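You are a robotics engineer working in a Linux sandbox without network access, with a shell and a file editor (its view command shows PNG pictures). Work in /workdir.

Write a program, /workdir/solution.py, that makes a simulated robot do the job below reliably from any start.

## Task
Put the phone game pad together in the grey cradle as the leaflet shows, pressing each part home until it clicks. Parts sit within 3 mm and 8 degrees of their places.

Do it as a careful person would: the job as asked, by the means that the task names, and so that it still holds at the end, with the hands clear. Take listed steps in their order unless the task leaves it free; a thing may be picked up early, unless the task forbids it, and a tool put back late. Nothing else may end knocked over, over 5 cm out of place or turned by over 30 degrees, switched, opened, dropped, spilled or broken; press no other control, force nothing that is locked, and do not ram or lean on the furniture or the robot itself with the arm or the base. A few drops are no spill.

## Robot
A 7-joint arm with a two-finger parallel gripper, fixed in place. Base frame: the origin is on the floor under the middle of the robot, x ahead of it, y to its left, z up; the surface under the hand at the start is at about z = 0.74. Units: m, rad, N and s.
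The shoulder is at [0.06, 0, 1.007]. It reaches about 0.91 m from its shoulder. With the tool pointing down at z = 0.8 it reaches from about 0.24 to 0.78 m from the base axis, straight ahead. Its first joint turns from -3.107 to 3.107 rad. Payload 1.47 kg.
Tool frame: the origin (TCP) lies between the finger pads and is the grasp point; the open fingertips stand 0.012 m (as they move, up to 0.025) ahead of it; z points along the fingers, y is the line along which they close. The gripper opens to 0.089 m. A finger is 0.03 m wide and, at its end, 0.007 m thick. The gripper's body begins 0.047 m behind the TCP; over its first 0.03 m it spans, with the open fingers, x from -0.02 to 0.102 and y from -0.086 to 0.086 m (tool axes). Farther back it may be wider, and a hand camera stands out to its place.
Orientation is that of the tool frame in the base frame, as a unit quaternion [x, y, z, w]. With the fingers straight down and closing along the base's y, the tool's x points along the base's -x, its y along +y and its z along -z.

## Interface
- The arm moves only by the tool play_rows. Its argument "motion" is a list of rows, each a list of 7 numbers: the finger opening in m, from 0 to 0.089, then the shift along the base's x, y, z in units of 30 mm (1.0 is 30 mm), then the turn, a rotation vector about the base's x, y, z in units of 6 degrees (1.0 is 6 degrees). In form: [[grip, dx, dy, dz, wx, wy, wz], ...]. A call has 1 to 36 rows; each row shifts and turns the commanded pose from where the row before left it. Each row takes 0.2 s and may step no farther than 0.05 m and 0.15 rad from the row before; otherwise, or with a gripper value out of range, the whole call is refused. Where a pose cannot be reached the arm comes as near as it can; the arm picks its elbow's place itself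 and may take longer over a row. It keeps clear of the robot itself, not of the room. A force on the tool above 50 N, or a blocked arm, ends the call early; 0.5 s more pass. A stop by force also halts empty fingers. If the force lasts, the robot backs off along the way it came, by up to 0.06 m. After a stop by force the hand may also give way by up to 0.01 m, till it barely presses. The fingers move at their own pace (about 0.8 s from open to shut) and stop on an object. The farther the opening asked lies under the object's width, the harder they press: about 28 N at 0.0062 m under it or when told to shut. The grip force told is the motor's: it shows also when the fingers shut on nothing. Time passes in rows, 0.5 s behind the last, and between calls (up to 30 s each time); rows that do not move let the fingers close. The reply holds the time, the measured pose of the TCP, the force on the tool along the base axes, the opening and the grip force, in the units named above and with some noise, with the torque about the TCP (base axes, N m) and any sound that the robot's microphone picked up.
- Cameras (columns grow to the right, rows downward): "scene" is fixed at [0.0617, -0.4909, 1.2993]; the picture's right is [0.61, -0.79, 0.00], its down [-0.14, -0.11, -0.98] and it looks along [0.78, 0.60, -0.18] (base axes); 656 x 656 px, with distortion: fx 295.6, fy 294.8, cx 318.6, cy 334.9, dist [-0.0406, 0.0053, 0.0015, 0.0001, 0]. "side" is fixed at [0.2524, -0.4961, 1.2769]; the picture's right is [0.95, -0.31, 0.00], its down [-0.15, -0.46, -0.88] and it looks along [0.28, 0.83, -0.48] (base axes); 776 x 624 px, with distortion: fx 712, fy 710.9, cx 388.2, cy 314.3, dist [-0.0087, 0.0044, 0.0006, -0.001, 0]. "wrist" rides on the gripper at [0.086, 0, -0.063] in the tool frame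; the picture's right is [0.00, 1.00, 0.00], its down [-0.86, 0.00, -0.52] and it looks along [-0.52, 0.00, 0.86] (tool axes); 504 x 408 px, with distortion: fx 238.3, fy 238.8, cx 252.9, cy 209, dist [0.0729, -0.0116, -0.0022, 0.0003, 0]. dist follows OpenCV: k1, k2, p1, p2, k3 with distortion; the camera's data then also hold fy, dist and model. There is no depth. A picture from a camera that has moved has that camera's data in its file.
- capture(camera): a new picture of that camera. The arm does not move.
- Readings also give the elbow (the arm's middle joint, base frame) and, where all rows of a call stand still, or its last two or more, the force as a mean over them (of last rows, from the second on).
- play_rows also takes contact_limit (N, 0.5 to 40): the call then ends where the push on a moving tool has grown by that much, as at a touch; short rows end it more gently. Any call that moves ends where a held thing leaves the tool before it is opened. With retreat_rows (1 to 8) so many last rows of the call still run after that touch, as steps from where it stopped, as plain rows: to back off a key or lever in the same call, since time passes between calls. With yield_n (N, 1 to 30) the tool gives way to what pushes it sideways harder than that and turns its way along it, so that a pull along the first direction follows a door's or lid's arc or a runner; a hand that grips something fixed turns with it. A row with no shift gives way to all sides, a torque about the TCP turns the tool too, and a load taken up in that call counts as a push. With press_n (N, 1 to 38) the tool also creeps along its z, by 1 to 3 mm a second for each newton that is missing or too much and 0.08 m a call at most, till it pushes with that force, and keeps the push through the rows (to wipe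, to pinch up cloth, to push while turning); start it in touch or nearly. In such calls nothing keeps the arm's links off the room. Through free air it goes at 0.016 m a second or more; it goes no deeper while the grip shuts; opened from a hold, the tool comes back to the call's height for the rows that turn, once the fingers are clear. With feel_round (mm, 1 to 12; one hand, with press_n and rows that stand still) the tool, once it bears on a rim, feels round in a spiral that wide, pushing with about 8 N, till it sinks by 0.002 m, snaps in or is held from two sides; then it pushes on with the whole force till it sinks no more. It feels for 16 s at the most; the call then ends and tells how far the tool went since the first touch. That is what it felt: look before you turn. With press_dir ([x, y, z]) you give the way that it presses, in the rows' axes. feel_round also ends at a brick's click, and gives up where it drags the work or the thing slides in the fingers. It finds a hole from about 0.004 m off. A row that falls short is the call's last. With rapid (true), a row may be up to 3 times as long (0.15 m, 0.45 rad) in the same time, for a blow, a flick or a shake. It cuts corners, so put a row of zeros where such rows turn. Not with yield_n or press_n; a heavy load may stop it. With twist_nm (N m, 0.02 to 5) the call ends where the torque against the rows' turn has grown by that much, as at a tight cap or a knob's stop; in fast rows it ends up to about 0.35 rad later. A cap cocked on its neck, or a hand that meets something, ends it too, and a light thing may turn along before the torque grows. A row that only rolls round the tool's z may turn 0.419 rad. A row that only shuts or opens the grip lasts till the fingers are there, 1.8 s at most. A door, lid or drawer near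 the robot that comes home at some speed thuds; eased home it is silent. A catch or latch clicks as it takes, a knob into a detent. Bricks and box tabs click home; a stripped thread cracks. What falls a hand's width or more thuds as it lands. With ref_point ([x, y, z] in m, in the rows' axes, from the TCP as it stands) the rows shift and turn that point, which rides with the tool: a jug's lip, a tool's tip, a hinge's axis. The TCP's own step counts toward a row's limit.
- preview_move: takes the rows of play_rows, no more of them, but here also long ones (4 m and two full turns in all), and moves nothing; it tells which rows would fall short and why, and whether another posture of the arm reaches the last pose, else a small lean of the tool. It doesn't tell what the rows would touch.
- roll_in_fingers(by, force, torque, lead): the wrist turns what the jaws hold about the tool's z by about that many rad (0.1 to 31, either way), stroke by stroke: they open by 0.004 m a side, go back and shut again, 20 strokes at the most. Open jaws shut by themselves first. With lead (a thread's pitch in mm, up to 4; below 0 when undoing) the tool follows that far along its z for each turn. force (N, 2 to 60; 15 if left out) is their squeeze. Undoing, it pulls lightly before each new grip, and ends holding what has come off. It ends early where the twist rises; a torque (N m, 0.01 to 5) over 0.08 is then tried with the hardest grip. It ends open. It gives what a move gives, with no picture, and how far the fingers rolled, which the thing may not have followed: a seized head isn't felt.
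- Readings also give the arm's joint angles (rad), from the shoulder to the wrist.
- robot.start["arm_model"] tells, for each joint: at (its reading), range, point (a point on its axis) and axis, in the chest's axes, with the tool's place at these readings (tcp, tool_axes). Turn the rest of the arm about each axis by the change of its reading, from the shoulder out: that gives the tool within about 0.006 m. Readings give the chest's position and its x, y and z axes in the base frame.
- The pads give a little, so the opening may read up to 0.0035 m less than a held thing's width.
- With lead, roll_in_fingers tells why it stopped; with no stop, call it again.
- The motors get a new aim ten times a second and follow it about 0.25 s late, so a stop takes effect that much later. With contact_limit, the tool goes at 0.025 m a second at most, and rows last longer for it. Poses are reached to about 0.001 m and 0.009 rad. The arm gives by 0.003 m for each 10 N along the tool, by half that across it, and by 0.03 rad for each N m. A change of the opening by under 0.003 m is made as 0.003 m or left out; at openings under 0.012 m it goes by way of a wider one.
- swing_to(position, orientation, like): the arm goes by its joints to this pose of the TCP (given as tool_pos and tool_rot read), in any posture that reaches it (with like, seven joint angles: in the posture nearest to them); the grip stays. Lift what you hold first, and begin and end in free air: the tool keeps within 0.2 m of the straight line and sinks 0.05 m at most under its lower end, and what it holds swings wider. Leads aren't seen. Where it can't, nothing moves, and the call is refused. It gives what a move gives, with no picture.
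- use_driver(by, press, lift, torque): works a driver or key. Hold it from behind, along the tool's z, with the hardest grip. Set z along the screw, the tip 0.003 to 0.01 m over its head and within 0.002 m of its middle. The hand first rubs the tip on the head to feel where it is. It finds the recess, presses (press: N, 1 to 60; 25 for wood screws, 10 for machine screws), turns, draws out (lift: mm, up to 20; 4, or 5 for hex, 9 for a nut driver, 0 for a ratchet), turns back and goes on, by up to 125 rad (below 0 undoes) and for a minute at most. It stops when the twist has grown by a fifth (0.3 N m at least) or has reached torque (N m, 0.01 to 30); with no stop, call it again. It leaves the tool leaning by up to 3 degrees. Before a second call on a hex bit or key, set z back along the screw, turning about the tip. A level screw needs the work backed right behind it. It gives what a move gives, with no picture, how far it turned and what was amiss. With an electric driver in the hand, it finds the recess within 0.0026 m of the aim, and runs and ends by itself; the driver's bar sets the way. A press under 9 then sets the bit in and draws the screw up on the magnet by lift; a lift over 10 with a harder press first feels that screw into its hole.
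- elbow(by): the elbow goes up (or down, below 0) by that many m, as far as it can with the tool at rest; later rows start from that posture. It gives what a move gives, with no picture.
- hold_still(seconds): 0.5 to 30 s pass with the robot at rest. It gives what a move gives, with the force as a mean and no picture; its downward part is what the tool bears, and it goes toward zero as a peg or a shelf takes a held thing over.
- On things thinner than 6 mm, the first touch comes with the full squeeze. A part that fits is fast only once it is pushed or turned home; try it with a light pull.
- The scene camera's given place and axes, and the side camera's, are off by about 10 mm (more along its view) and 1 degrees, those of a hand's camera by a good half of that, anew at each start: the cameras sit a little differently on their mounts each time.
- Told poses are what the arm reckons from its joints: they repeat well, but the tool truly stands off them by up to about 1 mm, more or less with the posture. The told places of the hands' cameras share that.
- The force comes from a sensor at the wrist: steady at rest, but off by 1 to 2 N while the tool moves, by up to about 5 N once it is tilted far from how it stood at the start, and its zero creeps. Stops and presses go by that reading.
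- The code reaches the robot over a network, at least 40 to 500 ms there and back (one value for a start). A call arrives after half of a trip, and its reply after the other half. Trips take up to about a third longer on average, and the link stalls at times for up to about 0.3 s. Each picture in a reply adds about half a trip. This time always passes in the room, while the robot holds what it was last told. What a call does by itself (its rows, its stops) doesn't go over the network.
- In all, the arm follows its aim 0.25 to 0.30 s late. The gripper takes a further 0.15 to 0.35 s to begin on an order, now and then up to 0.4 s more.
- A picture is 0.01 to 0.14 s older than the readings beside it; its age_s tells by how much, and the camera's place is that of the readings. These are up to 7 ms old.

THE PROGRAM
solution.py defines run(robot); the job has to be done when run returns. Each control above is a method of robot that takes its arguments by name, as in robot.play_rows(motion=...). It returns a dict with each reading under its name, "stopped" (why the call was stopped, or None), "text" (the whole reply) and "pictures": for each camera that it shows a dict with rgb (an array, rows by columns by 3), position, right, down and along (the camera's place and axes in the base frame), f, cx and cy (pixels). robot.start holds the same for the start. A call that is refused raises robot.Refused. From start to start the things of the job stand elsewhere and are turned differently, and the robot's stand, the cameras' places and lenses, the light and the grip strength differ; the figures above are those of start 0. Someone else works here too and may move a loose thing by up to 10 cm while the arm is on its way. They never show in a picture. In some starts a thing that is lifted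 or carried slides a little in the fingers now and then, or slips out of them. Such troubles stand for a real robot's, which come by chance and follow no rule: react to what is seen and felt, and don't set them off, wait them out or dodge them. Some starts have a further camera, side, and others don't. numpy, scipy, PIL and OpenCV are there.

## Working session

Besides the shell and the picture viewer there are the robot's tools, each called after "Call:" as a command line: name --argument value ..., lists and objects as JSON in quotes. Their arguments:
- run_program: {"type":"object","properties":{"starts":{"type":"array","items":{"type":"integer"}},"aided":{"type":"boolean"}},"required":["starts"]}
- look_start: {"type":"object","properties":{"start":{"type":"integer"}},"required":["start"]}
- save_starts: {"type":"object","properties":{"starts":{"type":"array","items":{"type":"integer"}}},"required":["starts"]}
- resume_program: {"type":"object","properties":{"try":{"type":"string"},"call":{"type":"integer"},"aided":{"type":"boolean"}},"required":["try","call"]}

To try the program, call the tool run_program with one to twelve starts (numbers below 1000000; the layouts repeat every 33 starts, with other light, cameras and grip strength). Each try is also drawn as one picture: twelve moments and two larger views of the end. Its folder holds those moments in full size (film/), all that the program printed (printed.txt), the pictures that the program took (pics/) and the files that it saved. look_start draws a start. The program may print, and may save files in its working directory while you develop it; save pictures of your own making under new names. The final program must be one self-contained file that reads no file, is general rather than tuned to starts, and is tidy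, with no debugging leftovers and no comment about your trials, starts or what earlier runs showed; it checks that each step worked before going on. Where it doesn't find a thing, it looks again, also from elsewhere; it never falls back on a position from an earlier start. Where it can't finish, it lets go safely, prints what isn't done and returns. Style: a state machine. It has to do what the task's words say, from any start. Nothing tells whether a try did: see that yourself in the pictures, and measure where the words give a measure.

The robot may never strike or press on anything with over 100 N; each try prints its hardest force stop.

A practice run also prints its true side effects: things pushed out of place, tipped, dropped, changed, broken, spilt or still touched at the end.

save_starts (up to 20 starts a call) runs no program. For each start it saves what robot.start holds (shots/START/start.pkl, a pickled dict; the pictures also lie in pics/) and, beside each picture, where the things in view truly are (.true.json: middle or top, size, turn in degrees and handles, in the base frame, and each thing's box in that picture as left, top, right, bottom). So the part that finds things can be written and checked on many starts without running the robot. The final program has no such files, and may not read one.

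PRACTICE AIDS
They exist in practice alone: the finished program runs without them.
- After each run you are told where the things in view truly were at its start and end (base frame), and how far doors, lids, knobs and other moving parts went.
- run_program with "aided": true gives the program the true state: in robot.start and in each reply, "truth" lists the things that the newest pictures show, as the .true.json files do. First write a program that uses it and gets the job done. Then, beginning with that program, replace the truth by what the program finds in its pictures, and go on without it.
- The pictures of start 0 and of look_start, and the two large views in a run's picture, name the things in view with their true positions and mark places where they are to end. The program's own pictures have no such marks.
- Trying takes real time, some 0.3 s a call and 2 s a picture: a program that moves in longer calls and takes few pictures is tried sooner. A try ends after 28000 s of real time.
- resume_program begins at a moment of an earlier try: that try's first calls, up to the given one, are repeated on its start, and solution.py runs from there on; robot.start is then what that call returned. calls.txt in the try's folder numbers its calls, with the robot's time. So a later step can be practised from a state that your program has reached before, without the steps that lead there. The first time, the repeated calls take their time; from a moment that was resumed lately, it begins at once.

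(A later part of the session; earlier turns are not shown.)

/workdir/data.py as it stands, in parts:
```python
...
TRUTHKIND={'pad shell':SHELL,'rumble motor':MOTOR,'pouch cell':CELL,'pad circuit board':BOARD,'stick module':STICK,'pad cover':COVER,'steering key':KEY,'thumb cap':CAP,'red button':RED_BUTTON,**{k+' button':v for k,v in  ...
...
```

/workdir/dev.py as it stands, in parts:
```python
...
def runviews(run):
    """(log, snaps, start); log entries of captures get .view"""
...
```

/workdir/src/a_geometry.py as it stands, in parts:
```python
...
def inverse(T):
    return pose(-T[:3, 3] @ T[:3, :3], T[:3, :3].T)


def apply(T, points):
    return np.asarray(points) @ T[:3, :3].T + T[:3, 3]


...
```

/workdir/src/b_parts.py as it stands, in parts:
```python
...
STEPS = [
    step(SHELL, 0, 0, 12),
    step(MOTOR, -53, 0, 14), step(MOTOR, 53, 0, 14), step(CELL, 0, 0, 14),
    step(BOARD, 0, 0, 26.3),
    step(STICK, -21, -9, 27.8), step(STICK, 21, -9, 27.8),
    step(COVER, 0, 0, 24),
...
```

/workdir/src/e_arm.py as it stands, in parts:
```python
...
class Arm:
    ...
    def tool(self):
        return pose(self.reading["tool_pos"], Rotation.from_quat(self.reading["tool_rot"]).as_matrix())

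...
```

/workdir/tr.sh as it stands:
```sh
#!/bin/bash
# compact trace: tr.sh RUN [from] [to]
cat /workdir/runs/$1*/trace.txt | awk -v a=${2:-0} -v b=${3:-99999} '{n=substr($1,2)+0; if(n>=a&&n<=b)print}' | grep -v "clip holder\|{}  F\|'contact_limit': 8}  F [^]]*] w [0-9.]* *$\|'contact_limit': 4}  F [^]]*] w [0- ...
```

Call:
run_program --starts '[34,52]'

```text
start 34: the program ran to its end; ended at 377 s after 152 calls; force stops 0; side effects: none; picture: runs/019_start34/film.png
truly, at the start (base frame, m): pad shell middle [0.222, -0.655, 0.754], turned 18.0 degrees; pouch cell middle [0.002, -0.54, 0.756], turned -176.0 degrees; rumble motor middle [-0.065, -0.336, 0.745], turned 18.0 degrees; rumble motor middle [0.259, -0.561, 0.745], turned 6.0 degrees; pad circuit board middle [0.455, -0.65, 0.754], turned -177.0 degrees; stick module middle [0.186, -0.561, 0.748], turned -94.0 degrees; stick module middle [0.4, -0.487, 0.751], turned 28.0 degrees; pad cover middle [0.001, -0.642, 0.753], turned -10.0 degrees; steering key middle [0.423, -0.339, 0.746], turned 52.0 degrees; red button middle [0.232, -0.375, 0.745], turned 121.0 degrees; orange button middle [0.485, -0.36, 0.746], turned -122.0 degrees; teal button middle [0.342, -0.571, 0.746], turned 29.0 degrees; purple button middle [0.351, -0.431, 0.746], turned -74.0 degrees; white button middle [0.181, -0.434, 0.746], turned -174.0 degrees; thumb cap middle [0.411, -0.398, 0.749], turned -10.0 degrees; thumb cap middle [0.316, -0.377, 0.749], turned -95.0 degrees
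truly, at the end (base frame, m): pad shell middle [0.222, -0.655, 0.754], turned 18.0 degrees; pouch cell middle [0.002, -0.54, 0.756], turned -176.0 degrees; rumble motor middle [-0.065, -0.336, 0.745], turned 18.0 degrees; rumble motor middle [0.259, -0.561, 0.745], turned 6.0 degrees; pad circuit board middle [0.455, -0.65, 0.754], turned -177.0 degrees; stick module middle [0.186, -0.561, 0.748], turned -94.0 degrees; stick module middle [0.4, -0.487, 0.751], turned 28.0 degrees; pad cover middle [0.001, -0.642, 0.753], turned -10.0 degrees; steering key middle [0.423, -0.339, 0.746], turned 52.0 degrees; red button middle [0.232, -0.375, 0.745], turned 121.0 degrees; orange button middle [0.485, -0.36, 0.746], turned -122.0 degrees; teal button middle [0.342, -0.571, 0.746], turned 29.0 degrees; purple button middle [0.351, -0.431, 0.746], turned -74.0 degrees; white button middle [0.181, -0.434, 0.746], turned -174.0 degrees; thumb cap middle [0.411, -0.398, 0.749], turned -10.0 degrees; thumb cap middle [0.316, -0.377, 0.749], turned -95.0 degrees
[4, 4, 5, 4, 3, 1, 7, 4, 6, 3, 5, 4, 2, 3, 4, 4, 1, 4, 1, 3, 4, 3, 2, 2, 7, 6, 6, 6, 5, 2, 1, 1, 2, 4, 6, 6, 2, 7, 5, 3] 152 377.1

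start 52: the program ran to its end; ended at 391 s after 162 calls; force stops 0; side effects: none; picture: runs/019_start52/film.png
truly, at the start (base frame, m): pad shell middle [0.7, -0.07, 0.754], turned -92.0 degrees; pouch cell middle [0.578, -0.367, 0.756], turned -87.0 degrees; rumble motor middle [0.539, -0.249, 0.749], turned -165.0 degrees; rumble motor middle [0.588, -0.453, 0.745], turned -125.0 degrees; pad circuit board middle [0.7, 0.105, 0.754], turned -87.0 degrees; stick module middle [0.779, -0.378, 0.748], turned -45.0 degrees; stick module middle [0.39, -0.363, 0.748], turned 165.0 degrees; pad cover middle [0.7, -0.258, 0.753], turned -88.0 degrees; steering key middle [0.616, 0.155, 0.75], turned 60.0 degrees; red button middle [0.496, 0.001, 0.745], turned -169.0 degrees; orange button middle [0.408, -0.056, 0.746], turned -34.0 degrees; teal button middle [0.424, 0.144, 0.746], turned -46.0 degrees; purple button middle [0.538, -0.193, 0.746], turned -25.0 degrees; white button middle [0.488, -0.158, 0.746], turned -78.0 degrees; thumb cap middle [0.437, -0.189, 0.749], turned -27.0 degrees; thumb cap middle [0.703, 0.276, 0.749], turned 58.0 degrees
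truly, at the end (base frame, m): pad shell middle [0.7, -0.07, 0.754], turned -92.0 degrees; pouch cell middle [0.578, -0.367, 0.756], turned -87.0 degrees; rumble motor middle [0.539, -0.249, 0.749], turned -165.0 degrees; rumble motor middle [0.588, -0.453, 0.745], turned -125.0 degrees; pad circuit board middle [0.7, 0.105, 0.754], turned -87.0 degrees; stick module middle [0.779, -0.378, 0.748], turned -45.0 degrees; stick module middle [0.39, -0.363, 0.748], turned 165.0 degrees; pad cover middle [0.7, -0.258, 0.753], turned -88.0 degrees; steering key middle [0.616, 0.155, 0.75], turned 60.0 degrees; red button middle [0.496, 0.001, 0.745], turned -169.0 degrees; orange button middle [0.408, -0.056, 0.746], turned -34.0 degrees; teal button middle [0.424, 0.144, 0.746], turned -46.0 degrees; purple button middle [0.538, -0.193, 0.746], turned -25.0 degrees; white button middle [0.488, -0.158, 0.746], turned -78.0 degrees; thumb cap middle [0.437, -0.189, 0.749], turned -27.0 degrees; thumb cap middle [0.703, 0.276, 0.749], turned 58.0 degrees
[6, 4, 6, 8, 3, 2, 3, 2, 1, 3, 6, 4, 2, 3, 3, 2, 6, 2, 4, 5, 3, 3, 4, 2, 4, 5, 5, 3, 3, 7, 6, 3, 4, 10, 7, 3, 4, 3, 2, 6] 162 390.5
```

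```bash
cd /workdir && cat runs/019_start*/trace.txt | grep -c elbow; cat runs/019_start*/trace.txt | grep elbow | cut -d']' -f2- | awk 'NR%4==0' | sed 's/  */ /g' | head -20; cat runs/019_start*/trace.txt | grep -B3 -A3 SHORT | cut -d']' -f2- | sed 's/  */ /g' | head -50; cat runs/019_start*/trace.txt | grep elbow | awk '{print $(NF-1)}' | sort -n | tail -3
```

```text
104
 elbow [-0.63 0.73 -0.61 1.44 0.24 1.25 0.84] -> [-0.7 0.7 -0.5 1.44 0.16 1.24 0.88] 0.3 1.2
 elbow [-2. 0.17 1.05 2.33 -0.22 0.73 -1.7 ] -> [-2. 0.17 1.05 2.33 -0.22 0.73 -1.7 ] 0.2 1.2
 elbow [-2.1 0.3 0.86 2.13 -0.33 0.98 -1.96] -> [-1.86 0.24 0.61 2.14 -0.22 0.96 -2.04] 0.5 1.3
 elbow [-0.92 -1.06 -1.2 3. -1.18 0.69 0.12] -> [-0.92 -1.06 -1.2 3. -1.18 0.69 0.12] 0.0 1.2
 elbow [-0.96 0.18 -0.4 2.13 -0.03 1.04 1.15] -> [-0.96 0.18 -0.4 2.13 -0.03 1.04 1.15] 0.1 1.1
 elbow [-1.22 0.3 -0.36 2.05 0.65 1.16 -1.64] -> [-1.22 0.3 -0.36 2.05 0.65 1.16 -1.64] 0.1 1.2
 elbow [-0.86 -0.04 -0.46 2.48 -0.49 0.98 2.4 ] -> [-0.86 -0.04 -0.46 2.48 -0.49 0.98 2.4 ] 0.1 1.2
 elbow [-0.45 1.07 -0.44 0.96 -0.45 1.13 1.68] -> [-0.45 1.07 -0.44 0.96 -0.45 1.13 1.68] 0.1 1.2
 elbow [-0.77 0.54 0.59 1.99 -1.23 1.47 2.54] -> [-0.62 0.5 0.43 1.99 -1.17 1.4 2.51] 0.6 1.3
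 elbow [-1.82 -0.4 0.83 2.68 0.4 0.77 -0.39] -> [-1.68 -0.35 0.69 2.69 0.3 0.75 -0.32] 0.2 1.3
 elbow [-1.65 0.31 -0.42 2.18 1.59 0.94 -2.3 ] -> [-1.65 0.31 -0.42 2.18 1.59 0.94 -2.3 ] 0.1 1.2
 elbow [-0.98 0.62 0.57 1.68 -0.91 0.77 -1.84] -> [-0.85 0.58 0.4 1.7 -0.79 0.71 -1.9 ] 0.5 1.3
 elbow [-0.38 0.81 -0.93 1.45 0.55 1.78 -0.2 ] -> [-0.93 0.59 -0.12 1.48 0.13 1.64 0.11] 0.5 1.7
 elbow [-0.29 0.07 0.52 2.35 -0.06 0.74 0.88] -> [-0.3 0.07 0.52 2.35 -0.06 0.73 0.88] 0.2 1.0
 elbow [-0.5 1.14 0.63 0.65 -0.4 1.86 -2.74] -> [-0.42 1.09 0.37 0.67 -0.19 1.83 -2.8 ] 0.8 1.3
 elbow [-0.43 0.22 -0.51 2.17 0.65 1. -2.24] -> [-0.43 0.22 -0.51 2.17 0.65 0.99 -2.24] 0.4 1.0
 elbow [-0.88 0.89 0.43 1.74 -0.58 -0.36 0. ] -> [-0.88 0.89 0.43 1.74 -0.58 -0.36 0. ] 0.1 1.1
 elbow [ 0.09 0.25 -0.41 2.15 -0.65 1.06 1.07] -> [ 0.09 0.25 -0.41 2.15 -0.65 1.06 1.07] 0.2 1.0
 elbow [-0.03 0.43 -0.64 1.87 0.33 1.37 0.02] -> [-0.2 0.39 -0.45 1.87 0.25 1.35 0.08] 0.4 1.3
 elbow [-1.34 0.78 0.38 1.28 0.12 1.8 -2.6 ] -> [-1.15 0.76 0.1 1.27 0.26 1.83 -2.71] 0.6 1.3
1.1
1.1
1.3
```

```bash
cd /workdir && cat > t15.py <<'E'
"""in-hand motion by truth"""
exec(open('data.py').read())
import sys
for d in sorted(sum([glob.glob(f'runs/{a}*/log.pkl') for a in sys.argv[1:]],[])):
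    name=d.split('/')[1]; log,sn,st=runviews(name); out=[]; prev=None
    for e in log:
        if 'view' not in e or e['state'] not in('pick','carry','seat') or not e['view'].truth: continue
        v=e['view']; k=STEPS[min(e['step'],16)].kind
        c=[t for t in v.truth if TRUTHKIND.get(t['name']) is k]
        if not c: continue
        t=min(c,key=lambda t:np.linalg.norm(t['centre']-v.tool[:3,3])); p=apply(inverse(v.tool),t['centre'])*1000
        if e['state']=='pick': prev=p,t['tilt']
        elif prev is not None:
            dp=p-prev[0]
            if np.linalg.norm(dp)>0.9 or t['tilt']>2: out.append(f"{e['n']}:{k.name[:5]} {dp.round(1)} t{prev[1]:.0f}>{t['tilt']:.0f}")
    print(name,' | '.join(out).replace('  ',' '))
E
python t15.py 017 018
```

```text
017_start29 68:shell [0.9 0.9 0.3] t0>0 | 91:motor [ 0.3 -1.2 1. ] t0>1 | 112:motor [-2.5 -0.4 -0.5] t0>0 | 163:board [0. 0.3 0.9] t1>1 | 193:stick [-0.2 1.1 0.4] t0>0 | 268:red b [-1.5 2.7 0.8] t2>1 | 326:orang [-1.9 1.1 0. ] t0>0 | 349:teal [-1.1 -1. -0.3] t0>0 | 369:white [ 0.6 1.4 -0.3] t1>1 | 392:purpl [-0. -2.2 -0.1] t0>0 | 420:thumb [-0.9 1.4 -0.1] t1>1 | 444:thumb [0.3 1.2 0.4] t0>0
017_start3 67:shell [-0.7 0.7 0.4] t0>0 | 90:motor [1.5 0.3 1.8] t0>1
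018_start33 73:shell [-1.2 1.9 -0.3] t0>0 | 96:motor [0.7 0.9 0.4] t1>1 | 120:motor [-0.8 0.6 -0.1] t0>1
018_start34 104:motor [0.3 0.9 0.9] t1>1 | 209:stick [-0.6 0.8 -0.2] t16>12 | 351:red b [-0.7 -0.5 0.7] t0>1 | 495:thumb [-0.7 -0.7 0.5] t0>1
018_start35 115:motor [ 0.1 1. -0.1] t0>0
018_start40 88:motor [-0.4 0.1 1.3] t0>2 | 109:motor [-0.5 -0.2 0.3] t91>91 | 131:motor [-0.2 -0.7 0.2] t90>28 | 147:motor [ 1.  0.5 -0. ] t0>1 | 191:cell [ 0.6 -1.2 -0.1] t0>0
018_start41 64:shell [ 1. -0.5 0.2] t0>0 | 90:motor [ 1.1 -1.9 1.4] t0>2 | 111:motor [-1.5 -0.2 -0.3] t11>11 | 224:stick [0.4 0.8 0.8] t0>0 | 246:stick [-0.7 -0.1 0.8] t0>0 | 269:cover [-1.3 1.1 0.3] t0>0 | 291:red b [-0.8 0.4 0.6] t0>1 | 329:steer [ 0.2 -0.2 1. ] t37>2 | 346:steer [0.8 0.1 0.4] t0>0 | 370:orang [1.5 1.4 0.3] t1>1
018_start43 117:motor [ 1.4 0.3 -0.2] t1>1 | 219:stick [ 0. -0.8 0.5] t0>0 | 241:stick [-0.9 0.1 0.6] t0>0 | 285:red b [-0.3 0.2 -0.2] t3>3 | 305:steer [-0.6 0.8 0.7] t0>0 | 372:white [-0.2 1. -0.2] t0>0 | 392:purpl [ 1.3 -0.5 -0.1] t1>1 | 412:thumb [0.8 0.6 0.7] t0>0
018_start52 92:motor [ 0.1 -0.4 0.9] t0>0 | 115:motor [0.5 0.5 0.7] t0>0 | 152:cell [ 0.8 0.4 -0.2] t0>0 | 217:stick [-1.7 0.2 0.1] t1>2 | 242:stick [1. 0.6 0.1] t0>1 | 294:cover [ 0.9 -0.1 0.1] t0>0 | 316:red b [ 0.4 -1.4 0.7] t0>0 | 501:thumb [-0.8 -0.7 0.7] t0>1
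018_start56 70:shell [1.1 0.2 0.6] t0>1 | 93:motor [0.6 0.6 0.9] t0>0
```

```bash
cd /workdir && ./tr.sh 018_start41 | sed -n '/LOCATE 4 board/,/ADVANCE 4/p;/LOCATE 9/,/ADVANCE 9/p' | grep -v "^\[[0-9]*\] \(SURVEY\|RECOVER\|ADVANCE\)" | cut -c1-330;  ./tr.sh 018_start40 | sed -n '/LOCATE 2 motor/,/ADVANCE 2/p' | grep -v "^\[[0-9]*\] \(SURVEY\|RECOVER\|ADVANCE\)" | cut -c1-330
```

```text
[166] LOCATE 4 board | refine [-201.8 142.8 11.7] y4.5 t0.1 1.6 | fit board [-0.08 -0.03 -0. ] [-0. 0. -0.1] 0.82 | at [-201.9 142.8 12.2] y4.4 t0.1 plan home w42/70 l-25>-25 [-9.1 0. 1.5] cpu7
[170] PICK 4 board | fit board [-0.3 -0.09 0. ] [0. -0. 0.] 0.9 | !! Setback('the fingers did not close on it')
[178] LOCATE 4 board | refine [-205. 140.6 12. ] y-2.5 t0.1 1.57 | fit board [-0.02 -0.05 -0. ] [-0. 0. -0.] 0.83 | at [-205. 140.5 12.2] y-2.5 t0.1 plan home w42/50 l25>25 [26.7 0. 1.5] cpu7
[182] PICK 4 board | fit board [0.21 -0.09 -0. ] [0. -0. 0.] 0.86
[190] CARRY 4 board | fit board [-0.46 -0.29 0. ] [0. -0. 0.3] 0.81 | fit cradle [0.2 -0.32 -0. ] [0. -0. 0.1] 0.8 | fit shell [-0.16 -0.33 0. ] [0. -0. 0.] 0.27
[192] SEAT 4 board | c2 [0. 0.1 4.2] F [-0.8 0.5 1. ] LIM  | p5 [-0.1 0.4 3.7] F [-0.3 -1. 4.7] | p1 [-0.2 -0.3 4.2] F [-0.8 -0.1 0.8] 
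[198] INSPECT 4 board | examine [0.4 -0.5 28.3] y-0.6 t0.8 0.85
[202] PRESS 4 board | c2 [-0.3 0.8 27.6] F [-0.8 0.3 0.7] LIM  | p4} [-0.5 1.3 27.4] F [-1. -0.1 3.7] | p10 [-0.6 1.3 27. ] F [0.2 -1.2 9.7] | p16 [-0.7 1.1 25.7] F [0.5 -2.4 15. ] snap | p1 [1.2 -1.4 26.3] F [-0.6 0.5 0.8] 
[298] LOCATE 9 steering key | refine [-321. 0.8 0.1] y99.0 t12.1 0.99 | at [-321. 0.8 0.1] y99.0 t12.1 plan home w24/32 l-25>-18 [8.8 -0. 10.4] cpu5
[302] PICK 9 steering key | fit steering key [-0.08 0.43 0. ] [-0. 0. -1.3] 0.15 | !! Setback('it has moved')
[304] LOCATE 9 steering key | refine [-321.3 0.5 -0. ] y111.9 t0.1 0.8 | fit steering key [0.31 -0.17 -0. ] [0. -0. 0.9] 0.2 | at [-321. 0.3 0.4] y112.8 t0.1 plan home w24/32 l-25>-25 [6.1 -0. 12. ] cpu4
[308] PICK 9 steering key | fit steering key [0.17 -0.39 -0. ] [0. -0. 2.5] 0.16 | !! Setback('it has moved')
[310] LOCATE 9 steering key | refine [-315.6 -0.4 3. ] y-84.9 t39.9 1.21 | fit steering key [-0.2 0.26 0. ] [0. -0. 0.5] 0.63 | at [-315.8 -0.1 3.9] y-84.4 t39.9 plan BENCH [-119.7 -180. 0.3] y-90.0 t3.0 w24/32 l-25>-62 [-0. -3.6 14.3] cpu17
[314] PICK 9 steering key | fit steering key [-0.32 -0.52 0. ] [-0. 0. -0.4] 0.86
[321] CARRY 9 steering key | !! Refused('it found no way there; nothing moved')
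[322] RETREAT 9 steering key
[324] CARRY 9 steering key | swing [0.4 0.3 0.2 2.3 -0.6 -0. -0.3] held | swing [0.4 0.7 0. 2.4 -1.3 -1. 0.1] held | fit steering key [0.08 -0.04 -0. ] [0. -0. 0.6] 0.72
[329] SET_DOWN 9 steering key | c2 F [-0.6 0.6 0.7] LIM 
[332] LOCATE 9 steering key | refine [-120.2 -179.4 0.2] y90.5 t0.1 1.73 | fit steering key [0.02 -0.03 0. ] [0. -0. 0.] 0.91 | at [-120.2 -179.4 0.1] y90.5 t0.1 plan home w24/32 l0>-0 [-0. 0. 5.7] cpu7
[336] PICK 9 steering key | fit steering key [0.13 0.1 -0. ] [0. -0. 0.1] 0.92
[344] CARRY 9 steering key | fit steering key [0.29 -0. -0. ] [-0. 0. -0.3] 0.57 | fit cradle [-0.01 -0.3 -0. ] [-0. 0. -0.1] 0.73 | fit cover [0.09 -0.51 -0. ] [0. -0. 0.1] 0.76
[346] SEAT 9 steering key | c2 [-0.7 0.7 3. ] F [-0.5 0.7 -0.2] LIM  | p5 [-1.1 1.4 1.1] F [0. -0.3 6.1] | p10 [-1.3 1.4 1. ] F [0.5 -1.2 10.3] | p16 [-1.2 1.1 -0.2] F [0. 0.7 13. ] snap | p1 [-0.6 0.1 0. ] F [-1.4 1.7 2.4] 
[96] LOCATE 2 motor | refine [211.4 88.1 6.4] y-123.9 t90.0 1.15 | fit motor [0.03 0.18 -0. ] [0. 0. 0.4] 0.56 | at [211.4 88.3 6.8] y-123.9 t90.0 plan BENCH [-240. -204.6 6.9] y-178.9 t90.0 w11/19 l0>0 [2.2 -0. 5.3] cpu202
[100] PICK 2 motor | fit motor [-0.3 -0.56 0. ] [0. 0. 1.1] 0.3
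[107] CARRY 2 motor | fit motor [0.35 0. -0. ] [0. 0. 0.3] 0.52
[109] SET_DOWN 2 motor | c2 F [0.2 0. 1.2] LIM 
[112] LOCATE 2 motor | refine [-240.6 -215.2 6.5] y-123.9 t90.0 1.35 | fit motor [-0.03 0.37 -0. ] [-0. -0. -0.2] 0.86 | at [-240.7 -214.8 7. ] y-123.9 t90.0 plan BENCH [-237.5 -210. 3.2] y-180.0 t28.0 w24/32 l0>-62 [2.3 0. 15.3] cpu30
[116] PICK 2 motor | fit motor [0.26 -0.35 0. ] [0. 0. 0.3] 0.92
[123] CARRY 2 motor | !! Refused('it found no way there; nothing moved')
[124] RETREAT 2 motor
[126] CARRY 2 motor | swing [0.5 0.3 0.2 2.2 -0.6 0. 0.6] held | swing [0.4 0.7 0. 2.2 -1.3 -1. 0.2] held | fit motor [-0.32 -0.16 0. ] [-0. -0. -0.3] 0.9
[131] SET_DOWN 2 motor | c2 F [1. 2. 2.] LIM 
[134] LOCATE 2 motor | refine [-236. -209.6 0. ] y-179.8 t0.0 1.61 | fit motor [-0.02 0.02 -0. ] [-0. -0. -0.] 0.94 | at [-236. -209.6 0.1] y-179.8 t0.0 plan home w24/32 l25>25 [-11.1 -0. 10.6] cpu5
[138] PICK 2 motor | fit motor [0.14 0.27 -0. ] [-0. -0. -0.3] 0.89
[145] CARRY 2 motor | fit motor [0.82 -0.06 -0. ] [-0. -0. -0.5] 0.78 | fit cradle [0.25 -0. 0. ] [-0. -0. -0.] 0.88 | fit shell [-0.05 -0.09 0. ] [0. 0. 0.1] 0.38
[147] SEAT 2 motor | c2 [-0.1 0.6 1.3] F [-0.3 -0.1 0.6] LIM  | p5 [-0.2 1.2 1.1] F [0.2 -1.4 5.4] | p10 [-0.2 1.2 0.9] F [0.3 -2. 9. ] | p16 [0.4 0.6 -0.3] F [0.5 -1.3 13.2] snap | p1 [0.3 -0.1 -0.2] F [-0.6 0.1 2.9] 
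```

```bash
cd /workdir && ls && wc -l src/*.py exp/*.py
```

```text
ba.py
bak
calib.pkl
cam.py
data.py
dev.py
ds.py
ed.py
exp
explore_head.py
g1.py
g2.py
g3.py
g4.py
geo.py
he19.npy
kin.py
load.py
mk.py
pads.pkl
paints.pkl
par.sh
pics
q.py
runs
shots
solution.py
src
start0
sv
svmake.py
t1.py
t10.py
t11.py
t12.py
t13.py
t14.py
t15.py
t2.py
t3.py
t4.py
t5.py
t6.py
t7.py
t8.py
t9.py
tr.sh
v
   211 src/a_geometry.py
   176 src/b_parts.py
   185 src/c_vision.py
   273 src/d_search.py
   180 src/e_arm.py
   163 src/f_bench.py
   202 src/g_plan.py
   371 src/h_job.py
    85 exp/e1.py
    29 exp/e2.py
    89 exp/e3.py
    46 exp/e4.py
    28 exp/fly.py
    98 exp/log.py
     8 exp/x1.py
  2144 total
```

```bash
cd /workdir && cat src/a_geometry.py src/b_parts.py
```

```text
"""Assembles the phone game pad in its cradle, in the order of the leaflet.

Every part has a small solid model. The hand camera is calibrated on the cradle, parts are
found by colour and placed by fitting their model's edges to the pictures, grasps are chosen
against a model of the bench, and a state machine picks, seats and checks one part at a time.
Models and seats are given in mm; everything else is in m, rad and N.
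"""
import itertools
from collections import namedtuple
from enum import Enum, auto

import cv2
import numpy as np
from scipy.spatial.transform import Rotation

MM = 1e-3
DEG = np.pi / 180
UP = np.array([0.0, 0.0, 1.0])


# ---------------------------------------------------------------- poses (4 x 4 matrices)

def pose(position=(0, 0, 0), rotation=None):
    T = np.eye(4)
    T[:3, 3] = position
    if rotation is not None:
        T[:3, :3] = rotation
    return T


def shift(x=0.0, y=0.0, z=0.0):
    return pose((x, y, z))


def turn(x=0.0, y=0.0, z=0.0):
    return pose(rotation=cv2.Rodrigues(np.array([x, y, z], float))[0])


def nudge(step):
    """The pose of a shift and a rotation vector."""
    return shift(*step[:3]) @ turn(*step[3:6])


def inverse(T):
    return pose(-T[:3, 3] @ T[:3, :3], T[:3, :3].T)


def apply(T, points):
    return np.asarray(points) @ T[:3, :3].T + T[:3, 3]


def rotation_between(A, B):
    """The rotation vector, in base axes, that turns pose A into pose B."""
    return Rotation.from_matrix(B[:3, :3] @ A[:3, :3].T).as_rotvec()


def distance(A, B):
    return float(np.linalg.norm(A[:3, 3] - B[:3, 3]))


def yaw_of(T):
    return float(np.arctan2(T[1, 0], T[0, 0]))


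def tilt_of(T):
    return float(np.arccos(np.clip(T[2, 2], -1, 1)))


def wrap(angle, period=2 * np.pi):
    return (angle + period / 2) % period - period / 2


def unit(v):
    return v / np.maximum(np.linalg.norm(v, axis=-1, keepdims=True), 1e-12)


def solve(residuals, x, sigma, scale=0.5, rounds=4):
    """Robust least squares from x on, for parameters with the given prior spread round zero."""
    sigma = np.asarray(sigma, float)
    for _ in range(rounds):
        r, weight = residuals(x)
        J = np.stack([(residuals(x + 1e-5 * e)[0] - r) / 1e-5 for e in np.eye(len(x))], 1)
        weight = weight / (1 + (r / scale) ** 2) / scale ** 2
        H = J.T @ (J * weight[:, None]) + np.diag(sigma ** -2.0)
        x = x - np.linalg.solve(H, J.T @ (r * weight) + x / sigma ** 2)
    return x


# ---------------------------------------------------------------- solid models

class Block:
    """An upright convex piece, in mm: a disc (size is one number) or a rounded box.

    It may taper to the size `top`, which `skew` sets off. A `cut` block is taken out of the
    blocks listed before it.
    """

    def __init__(self, size, z, paint, at=(0, 0), corner=0, top=None, skew=(0, 0), cut=False):
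        self.paint, self.cut = paint, cut
        rims = self.outline(size, corner), self.outline(size if top is None else top, corner) + skew
        rims = [np.c_[rim + at, np.full(len(rim), height)] * MM for rim, height in zip(rims, z)]
        self.vertices = np.vstack(rims)
        sides = unit(np.cross(np.roll(rims[0], -1, 0) - rims[0], rims[1] - rims[0]))
        self.normals = np.vstack([sides, UP, -UP])
        self.offsets = np.r_[np.sum(sides * rims[0], 1), z[1] * MM, -z[0] * MM]

    @staticmethod
    def outline(size, corner):
        if np.isscalar(size):
            a = np.arange(16) * np.pi / 8
            return np.c_[np.cos(a), np.sin(a)] * size * 0.506
        points = []
        for k, signs in enumerate([(1, 1), (-1, 1), (-1, -1), (1, -1)]):
            for a in (k + np.linspace(0, 1, 4 if corner else 1)) * np.pi / 2:
                points.append((np.array(size) / 2 - corner) * signs
                              + corner * np.array([np.cos(a), np.sin(a)]))
        return np.array(points)


class Solid:
    """A body made of blocks, with ray casting and the edges that a camera can see."""

    def __init__(self, *blocks, spacing=2.0):
        self.blocks = blocks
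        self.vertices = np.vstack([b.vertices for b in blocks])
        self.normals = np.vstack([b.normals for b in blocks])
        self.offsets = np.concatenate([b.offsets for b in blocks])
        self.first = np.cumsum([0] + [len(b.offsets) for b in blocks])[:-1]
        self.filled = np.array([not b.cut for b in blocks])
        self.paints = np.array([b.paint for b in blocks] + [""])
        self.hull = np.vstack([b.vertices for b in blocks if not b.cut])
        self.low, self.high = self.hull.min(0), self.hull.max(0)
        self.centre = (self.low + self.high) / 2
        self.radius = float(np.linalg.norm(self.hull - self.centre, axis=1).max())
        self.marks = self._mark_edges(spacing * MM)

    def _mark_edges(self, spacing):
        """Rows of (vertex, vertex, fraction, face, face); the faces flank an upright edge."""
        marks, base = [], 0
        for block, face in zip(self.blocks, self.first):
            n = len(block.vertices) // 2
            for rim in (0, n):
                ring = block.vertices[rim:rim + n]
                run = np.r_[0, np.cumsum(np.linalg.norm(np.roll(ring, -1, 0) - ring, axis=1))]
                count = max(8, round(run[-1] / spacing))
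                for u in np.interp((np.arange(count) + 0.4) / count * run[-1], run, range(n + 1)):
                    marks.append((base + rim + int(u), base + rim + (int(u) + 1) % n, u % 1, 0, 0))
            count = round((block.vertices[n, 2] - block.vertices[0, 2]) / spacing)
            for k, step in itertools.product(range(n), range(count)):
                marks.append((base + k, base + n + k, (step + 0.5) / count,
                              face + k, face + (k - 1) % n))
            base += 2 * n
        marks = np.array(marks)
        points = self.mark_points(marks)[0]
        around = np.array(list(itertools.product((-1, 1), repeat=3))) * 0.04 * MM
        return marks[np.any([self.contains(points + d) for d in around], 0)]

    def mark_points(self, marks):
        a, b = self.vertices[marks[:, 0].astype(int)], self.vertices[marks[:, 1].astype(int)]
        return a + (b - a) * marks[:, 2:3], unit(b - a)

    def _last_block(self, within):
        return within.shape[-1] - 1 - np.argmax(within[..., ::-1], -1)

    def contains(self, points):
        within = np.maximum.reduceat(points @ self.normals.T - self.offsets, self.first, 1) < 0
        return within.any(1) & self.filled[self._last_block(within)]

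    def cast(self, eye, rays):
        """For each ray from the eye: the distance to the body (inf for a miss) and the block."""
        slope = (rays @ self.normals.T).astype(np.float32)
        slope[np.abs(slope) < 1e-9] = 1e-9
        t = (self.offsets - self.normals @ eye).astype(np.float32) / slope
        enter = np.maximum.reduceat(np.where(slope < 0, t, -np.inf), self.first, 1)
        leave = np.minimum.reduceat(np.where(slope > 0, t, np.inf), self.first, 1)
        hits = np.where(self.filled, enter, leave) + 5e-6
        within = (hits[:, :, None] > enter[:, None]) & (hits[:, :, None] < leave[:, None])
        block = self._last_block(within)
        hits[~(within.any(2) & self.filled[block] & (enter < leave) & (hits > 0))] = np.inf
        rows, nearest = np.arange(len(rays)), hits.argmin(1)
        depth = hits[rows, nearest]
        return depth, np.where(np.isfinite(depth), block[rows, nearest], -1)

    def edges(self, eye, pixel):
        """The edge marks seen from the eye, with the paints either side and if that is a top."""
        facing = self.normals @ eye > self.offsets
        a, b = self.marks[:, 3].astype(int), self.marks[:, 4].astype(int)
        marks = self.marks[(a == b) | (facing[a] != facing[b])]
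        points, tangents = self.mark_points(marks)
        ranges = np.linalg.norm(points - eye, axis=1)
        rays = unit(points - eye)
        seen = (self.cast(eye, rays)[0] > ranges - 0.4 * MM) \
            & (np.abs(np.sum(rays * tangents, 1)) < 0.95)
        marks, points, tangents, ranges, rays = (v[seen] for v in (marks, points, tangents, ranges, rays))
        across = unit(np.cross(rays, tangents))
        sides = []
        for sign in (-1, 1):
            beside = unit(rays + sign * pixel * across)
            depth, block = self.cast(eye, beside)
            reach = np.minimum(depth, 10.0)
            level = np.abs(eye[2] + beside[:, 2] * reach - points[:, 2]) < 0.12 * MM
            sides.append((self.paints[block], level, reach - ranges))
        (paint_a, level_a, gap_a), (paint_b, level_b, gap_b) = sides
        differ = (paint_a != paint_b) | (level_a != level_b) | (np.abs(gap_a - gap_b) > 3 * MM)
        allowed = np.where(marks[:, 3] == marks[:, 4], 2.5, 7) * MM
        keep = differ & (np.minimum(np.abs(gap_a), np.abs(gap_b)) < allowed)
        return Edges(marks[keep], points[keep], tangents[keep], across[keep],
                     np.stack([paint_a, paint_b], 1)[keep], np.stack([level_a, level_b], 1)[keep])


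Edges = namedtuple("Edges", "marks points tangents across paints level")


# ---------------------------------------------------------------- the parts and their seats
# The pad frame lies on the bench under the middle of the cradle: x runs along the cradle
# and y toward its CLIP SIDE. Each model stands on z = 0 the way it sits in the pad.

def mirrored(x, y):
    return [(x, y), (-x, y)]


def corners(x, y):
    return mirrored(x, y) + mirrored(x, -y)


BUTTON_PLACES = {"orange": (46, 14), "teal": (66, 14), "white": (42, -8), "purple": (62, -8)}

UPRIGHT, UPSIDE_DOWN = np.eye(4), turn(x=np.pi)
ON_FRONT, ON_BACK, ON_END = turn(x=np.pi / 2), turn(x=-np.pi / 2), turn(y=np.pi / 2)


class Kind:
    """A kind of part. The fingers take it by its first block.

    turns: how many ways round it fits (0: any way); rests: how it can lie on the bench;
    floors: the heights in mm of what it may lie on (bench, card, riser); drop: how many mm above
    its seat it may be let go; entry: within so many mm of its seat it has passed the seat's rim.
    """

    def __init__(self, name, turns, *blocks, spacing=1.2, rests=(UPRIGHT,), floors=(0, 4), drop=0, entry=2.8):
        self.name, self.turns, self.rests = name, turns, rests
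        self.drop, self.entry = drop * MM, (entry + drop) * MM
        self.solid = Solid(*blocks, spacing=spacing)
        self.floors = np.array(floors) * MM

    def resting(self, rest, place, yaw):
        """Its pose when it lies on a point with its middle above it."""
        under = np.r_[apply(rest, self.solid.centre)[:2], apply(rest, self.solid.hull)[:, 2].min()]
        return shift(*place) @ turn(z=yaw) @ shift(*-under) @ rest

    def yaws(self, rest, step):
        """The yaws at which a resting pose looks different."""
        period = 2 * np.pi if abs(rest[2, 2]) < 0.99 else 2 * np.pi / self.turns if self.turns else step
        return np.arange(0, period - 1e-6, step)


def button(colour, width, height):
    paint = "pale" if colour == "white" else colour
    return Kind(colour + " button", 0, Block(width, (0, height), paint), spacing=1.0, rests=(UPRIGHT, ON_FRONT))


CRADLE = Kind(
    "cradle", 1,
    Block((196, 96), (0, 11.8), "grey", corner=6),
    Block((56.2, 11.4), (11.8, 11.95), "white", at=(0, 41.05)),
    *[Block(6.4, (11.8, 12.6), "white", at=at) for at in corners(89.5, 39)],
    *[Block((20, 8), (11.8, 18.2), "grey", at=at) for at in corners(44, 33.5)],
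    *[Block((20, 8), (18.2, 20), "grey", at=at, top=(20, 6.2), skew=(0, np.copysign(0.9, at[1])))
      for at in corners(44, 33.5)],
    *[Block((8, 16), (11.8, 18.2), "grey", at=at) for at in mirrored(81.5, 0)],
    *[Block((8, 16), (18.2, 20), "grey", at=at, top=(6.2, 16), skew=(np.copysign(0.9, at[0]), 0))
      for at in mirrored(81.5, 0)],
    spacing=3)
HOLDER = Kind(
    "clip holder", 2,
    Block((42, 19.2), (0, 13), "any", corner=2),
    Block((30.4, 7.4), (13, 13.05), "black"))
LEAFLET = Kind(
    "leaflet", 1,
    *[Block((108, 102), (-2, 0), "any", at=(x, y)) for x in (-162, -54, 54, 162) for y in (51, 153, 255)],
    spacing=20)
SHELL = Kind(
    "shell", 1,
    Block((154, 58), (0, 11.5), "black", corner=12.5),
    Block((150, 53.5), (11.5, 13), "black", corner=10.5),
    Block((147, 50), (4.5, 13), "black", corner=8.5, cut=True),
    Block((50.8, 32.6), (2, 4.5), "black", cut=True),
    *[Block((14.8, 24.6), (2, 4.5), "black", at=at, cut=True) for at in mirrored(53, 0)],
    *[Block(7, (4.5, 14.3), "black", at=at) for at in mirrored(38, 11) + mirrored(38, -13)],
    *[Block(4, (14.3, 17.5), "white", at=at) for at in mirrored(38, 11)],
    *[Block(4, (17.5, 20), "white", at=at, top=1.5) for at in mirrored(38, 11)],
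    spacing=2)
MOTOR = Kind(
    "motor", 2,
    Block((13.8, 23.8), (0, 10.6), "black", corner=1.5),
    Block((9, 12), (10.6, 10.7), "white"),
    *[Block((9, 3.3), (10.6, 10.7), "yellow", at=(0, y)) for y in (-9, 9)],
    rests=(UPRIGHT, ON_END, ON_FRONT, UPSIDE_DOWN))
CELL = Kind(
    "cell", 2,
    Block((50, 32), (0, 6.8), "pale"),
    *[Block((6.4, 32), (6.8, 6.9), "yellow", at=at) for at in mirrored(21.8, 0)],
    spacing=2, floors=(0, 4, 12), drop=1.5)
BOARD = Kind(
    "board", 1,
    Block((128, 42), (0, 1.5), "blue", corner=8),
    Block((10, 10), (1.5, 1.8), "black", at=(0, 12)),
    *[Block((20.7, 20.7), (1.5, 4.5), "white", at=at) for at in mirrored(21, -9)],
    *[Block((15.7, 15.7), (1.5, 4.5), "white", at=at, cut=True) for at in mirrored(21, -9)],
    *[Block(6.2, (1.5, 1.6), "yellow", at=at)
      for at in ((-54, 4), (46, 13), (56, 11), (42, -8), (58, -8), (0, 2))],
    spacing=2, floors=(0, 4, 12), drop=4.5)
STICK = Kind(
    "stick module", 4,
    Block((14.8, 14.8), (0, 10), "pale"),
    Block((11, 11), (10, 10.1), "green"),
    Block(4, (10, 16), "pale"),
    rests=(UPRIGHT, ON_FRONT))
COVER = Kind(
    "cover", 1,
    Block((154, 58), (0, 17.5), "yellow", corner=12.4),
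    *[Block(22.6, (0, 17.5), "yellow", at=at, cut=True) for at in mirrored(21, -9)],
    *[Block(10.4, (13, 17.5), "yellow", at=at, cut=True) for at in BUTTON_PLACES.values()],
    Block(9.4, (13, 17.5), "yellow", at=(0, 7), cut=True),
    Block((12.4, 12.4), (13, 17.5), "yellow", at=(-53.3, 1.8), cut=True),
    Block((22.6, 7), (13, 17.5), "yellow", at=(0, 21), cut=True),
    spacing=2)
KEY = Kind(
    "steering key", 4,
    Block((23.8, 23.8), (5.6, 12.7), "black", corner=5),
    Block((11, 11), (0, 5.6), "black"),
    *[Block(4.5, (12.7, 12.8), "grey", at=at) for at in ((8, 0), (-8, 0), (0, 8), (0, -8))],
    rests=(UPRIGHT, turn(x=40 * DEG), UPSIDE_DOWN))
CAP = Kind(
    "thumb cap", 0,
    Block(18.8, (14, 18), "black"),
    Block(10, (11.5, 14), "black", top=18.8),
    Block(10, (9, 11.5), "black"),
    Block(19.9, (2, 9), "black", top=10),
    Block(19.9, (0, 2), "black"),
    rests=(UPRIGHT, ON_FRONT, UPSIDE_DOWN))
CLIP = Kind(
    "phone clip", 1,
    Block((29.8, 5.8), (5.2, 88), "black"),
    Block((22, 5.4), (0, 5.2), "black"),
    *[Block((28.6, 11.5), z, "orange", at=(0, -8.65)) for z in ((13.9, 18.3), (83.6, 88))],
    spacing=2, rests=(ON_FRONT, ON_BACK, ON_END, inverse(ON_END)))
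RED_BUTTON = button("red", 8.8, 11)
BUTTONS = {paint: button(paint, 10, 11.6) for paint in BUTTON_PLACES}

Step = namedtuple("Step", "kind seat")


def step(part, x, y, z):
    return Step(part, shift(x * MM, y * MM, z * MM))


STEPS = [
    step(SHELL, 0, 0, 12),
    step(MOTOR, -53, 0, 14), step(MOTOR, 53, 0, 14), step(CELL, 0, 0, 14),
    step(BOARD, 0, 0, 26.3),
    step(STICK, -21, -9, 27.8), step(STICK, 21, -9, 27.8),
    step(COVER, 0, 0, 24),
    step(RED_BUTTON, 0, 7, 37), step(KEY, -53.6, 2, 37),
    *[step(BUTTONS[paint], *at, 37) for paint, at in BUTTON_PLACES.items()],
    step(CAP, -21, -9, 39), step(CAP, 21, -9, 39),
    step(CLIP, 0, 21, 37),
]

WIDEST = 0.089


def fingertip(opening):
    """How far the fingertips stand ahead of the TCP; the linkage advances them as they close."""
    return np.sqrt(0.055 ** 2 - (opening / 2 - 0.009) ** 2) - 0.03004


def fingers(opening):
    """The two fingers in the tool frame."""
    tip, half = fingertip(opening) / MM, opening / 2 / MM
    return Solid(*[Block((width, outer - inner), (tip - back, tip - front), "any",
                         at=(0, side * (half + (inner + outer) / 2)))
                   for side in (-1, 1)
                   for width, inner, outer, front, back in ((31, -0.3, 7.5, -0.4, 39),
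                                                            (26, 7, 15, 8, 39),
                                                            (38, 2, 50, 38, 75))],
                 spacing=50)
```

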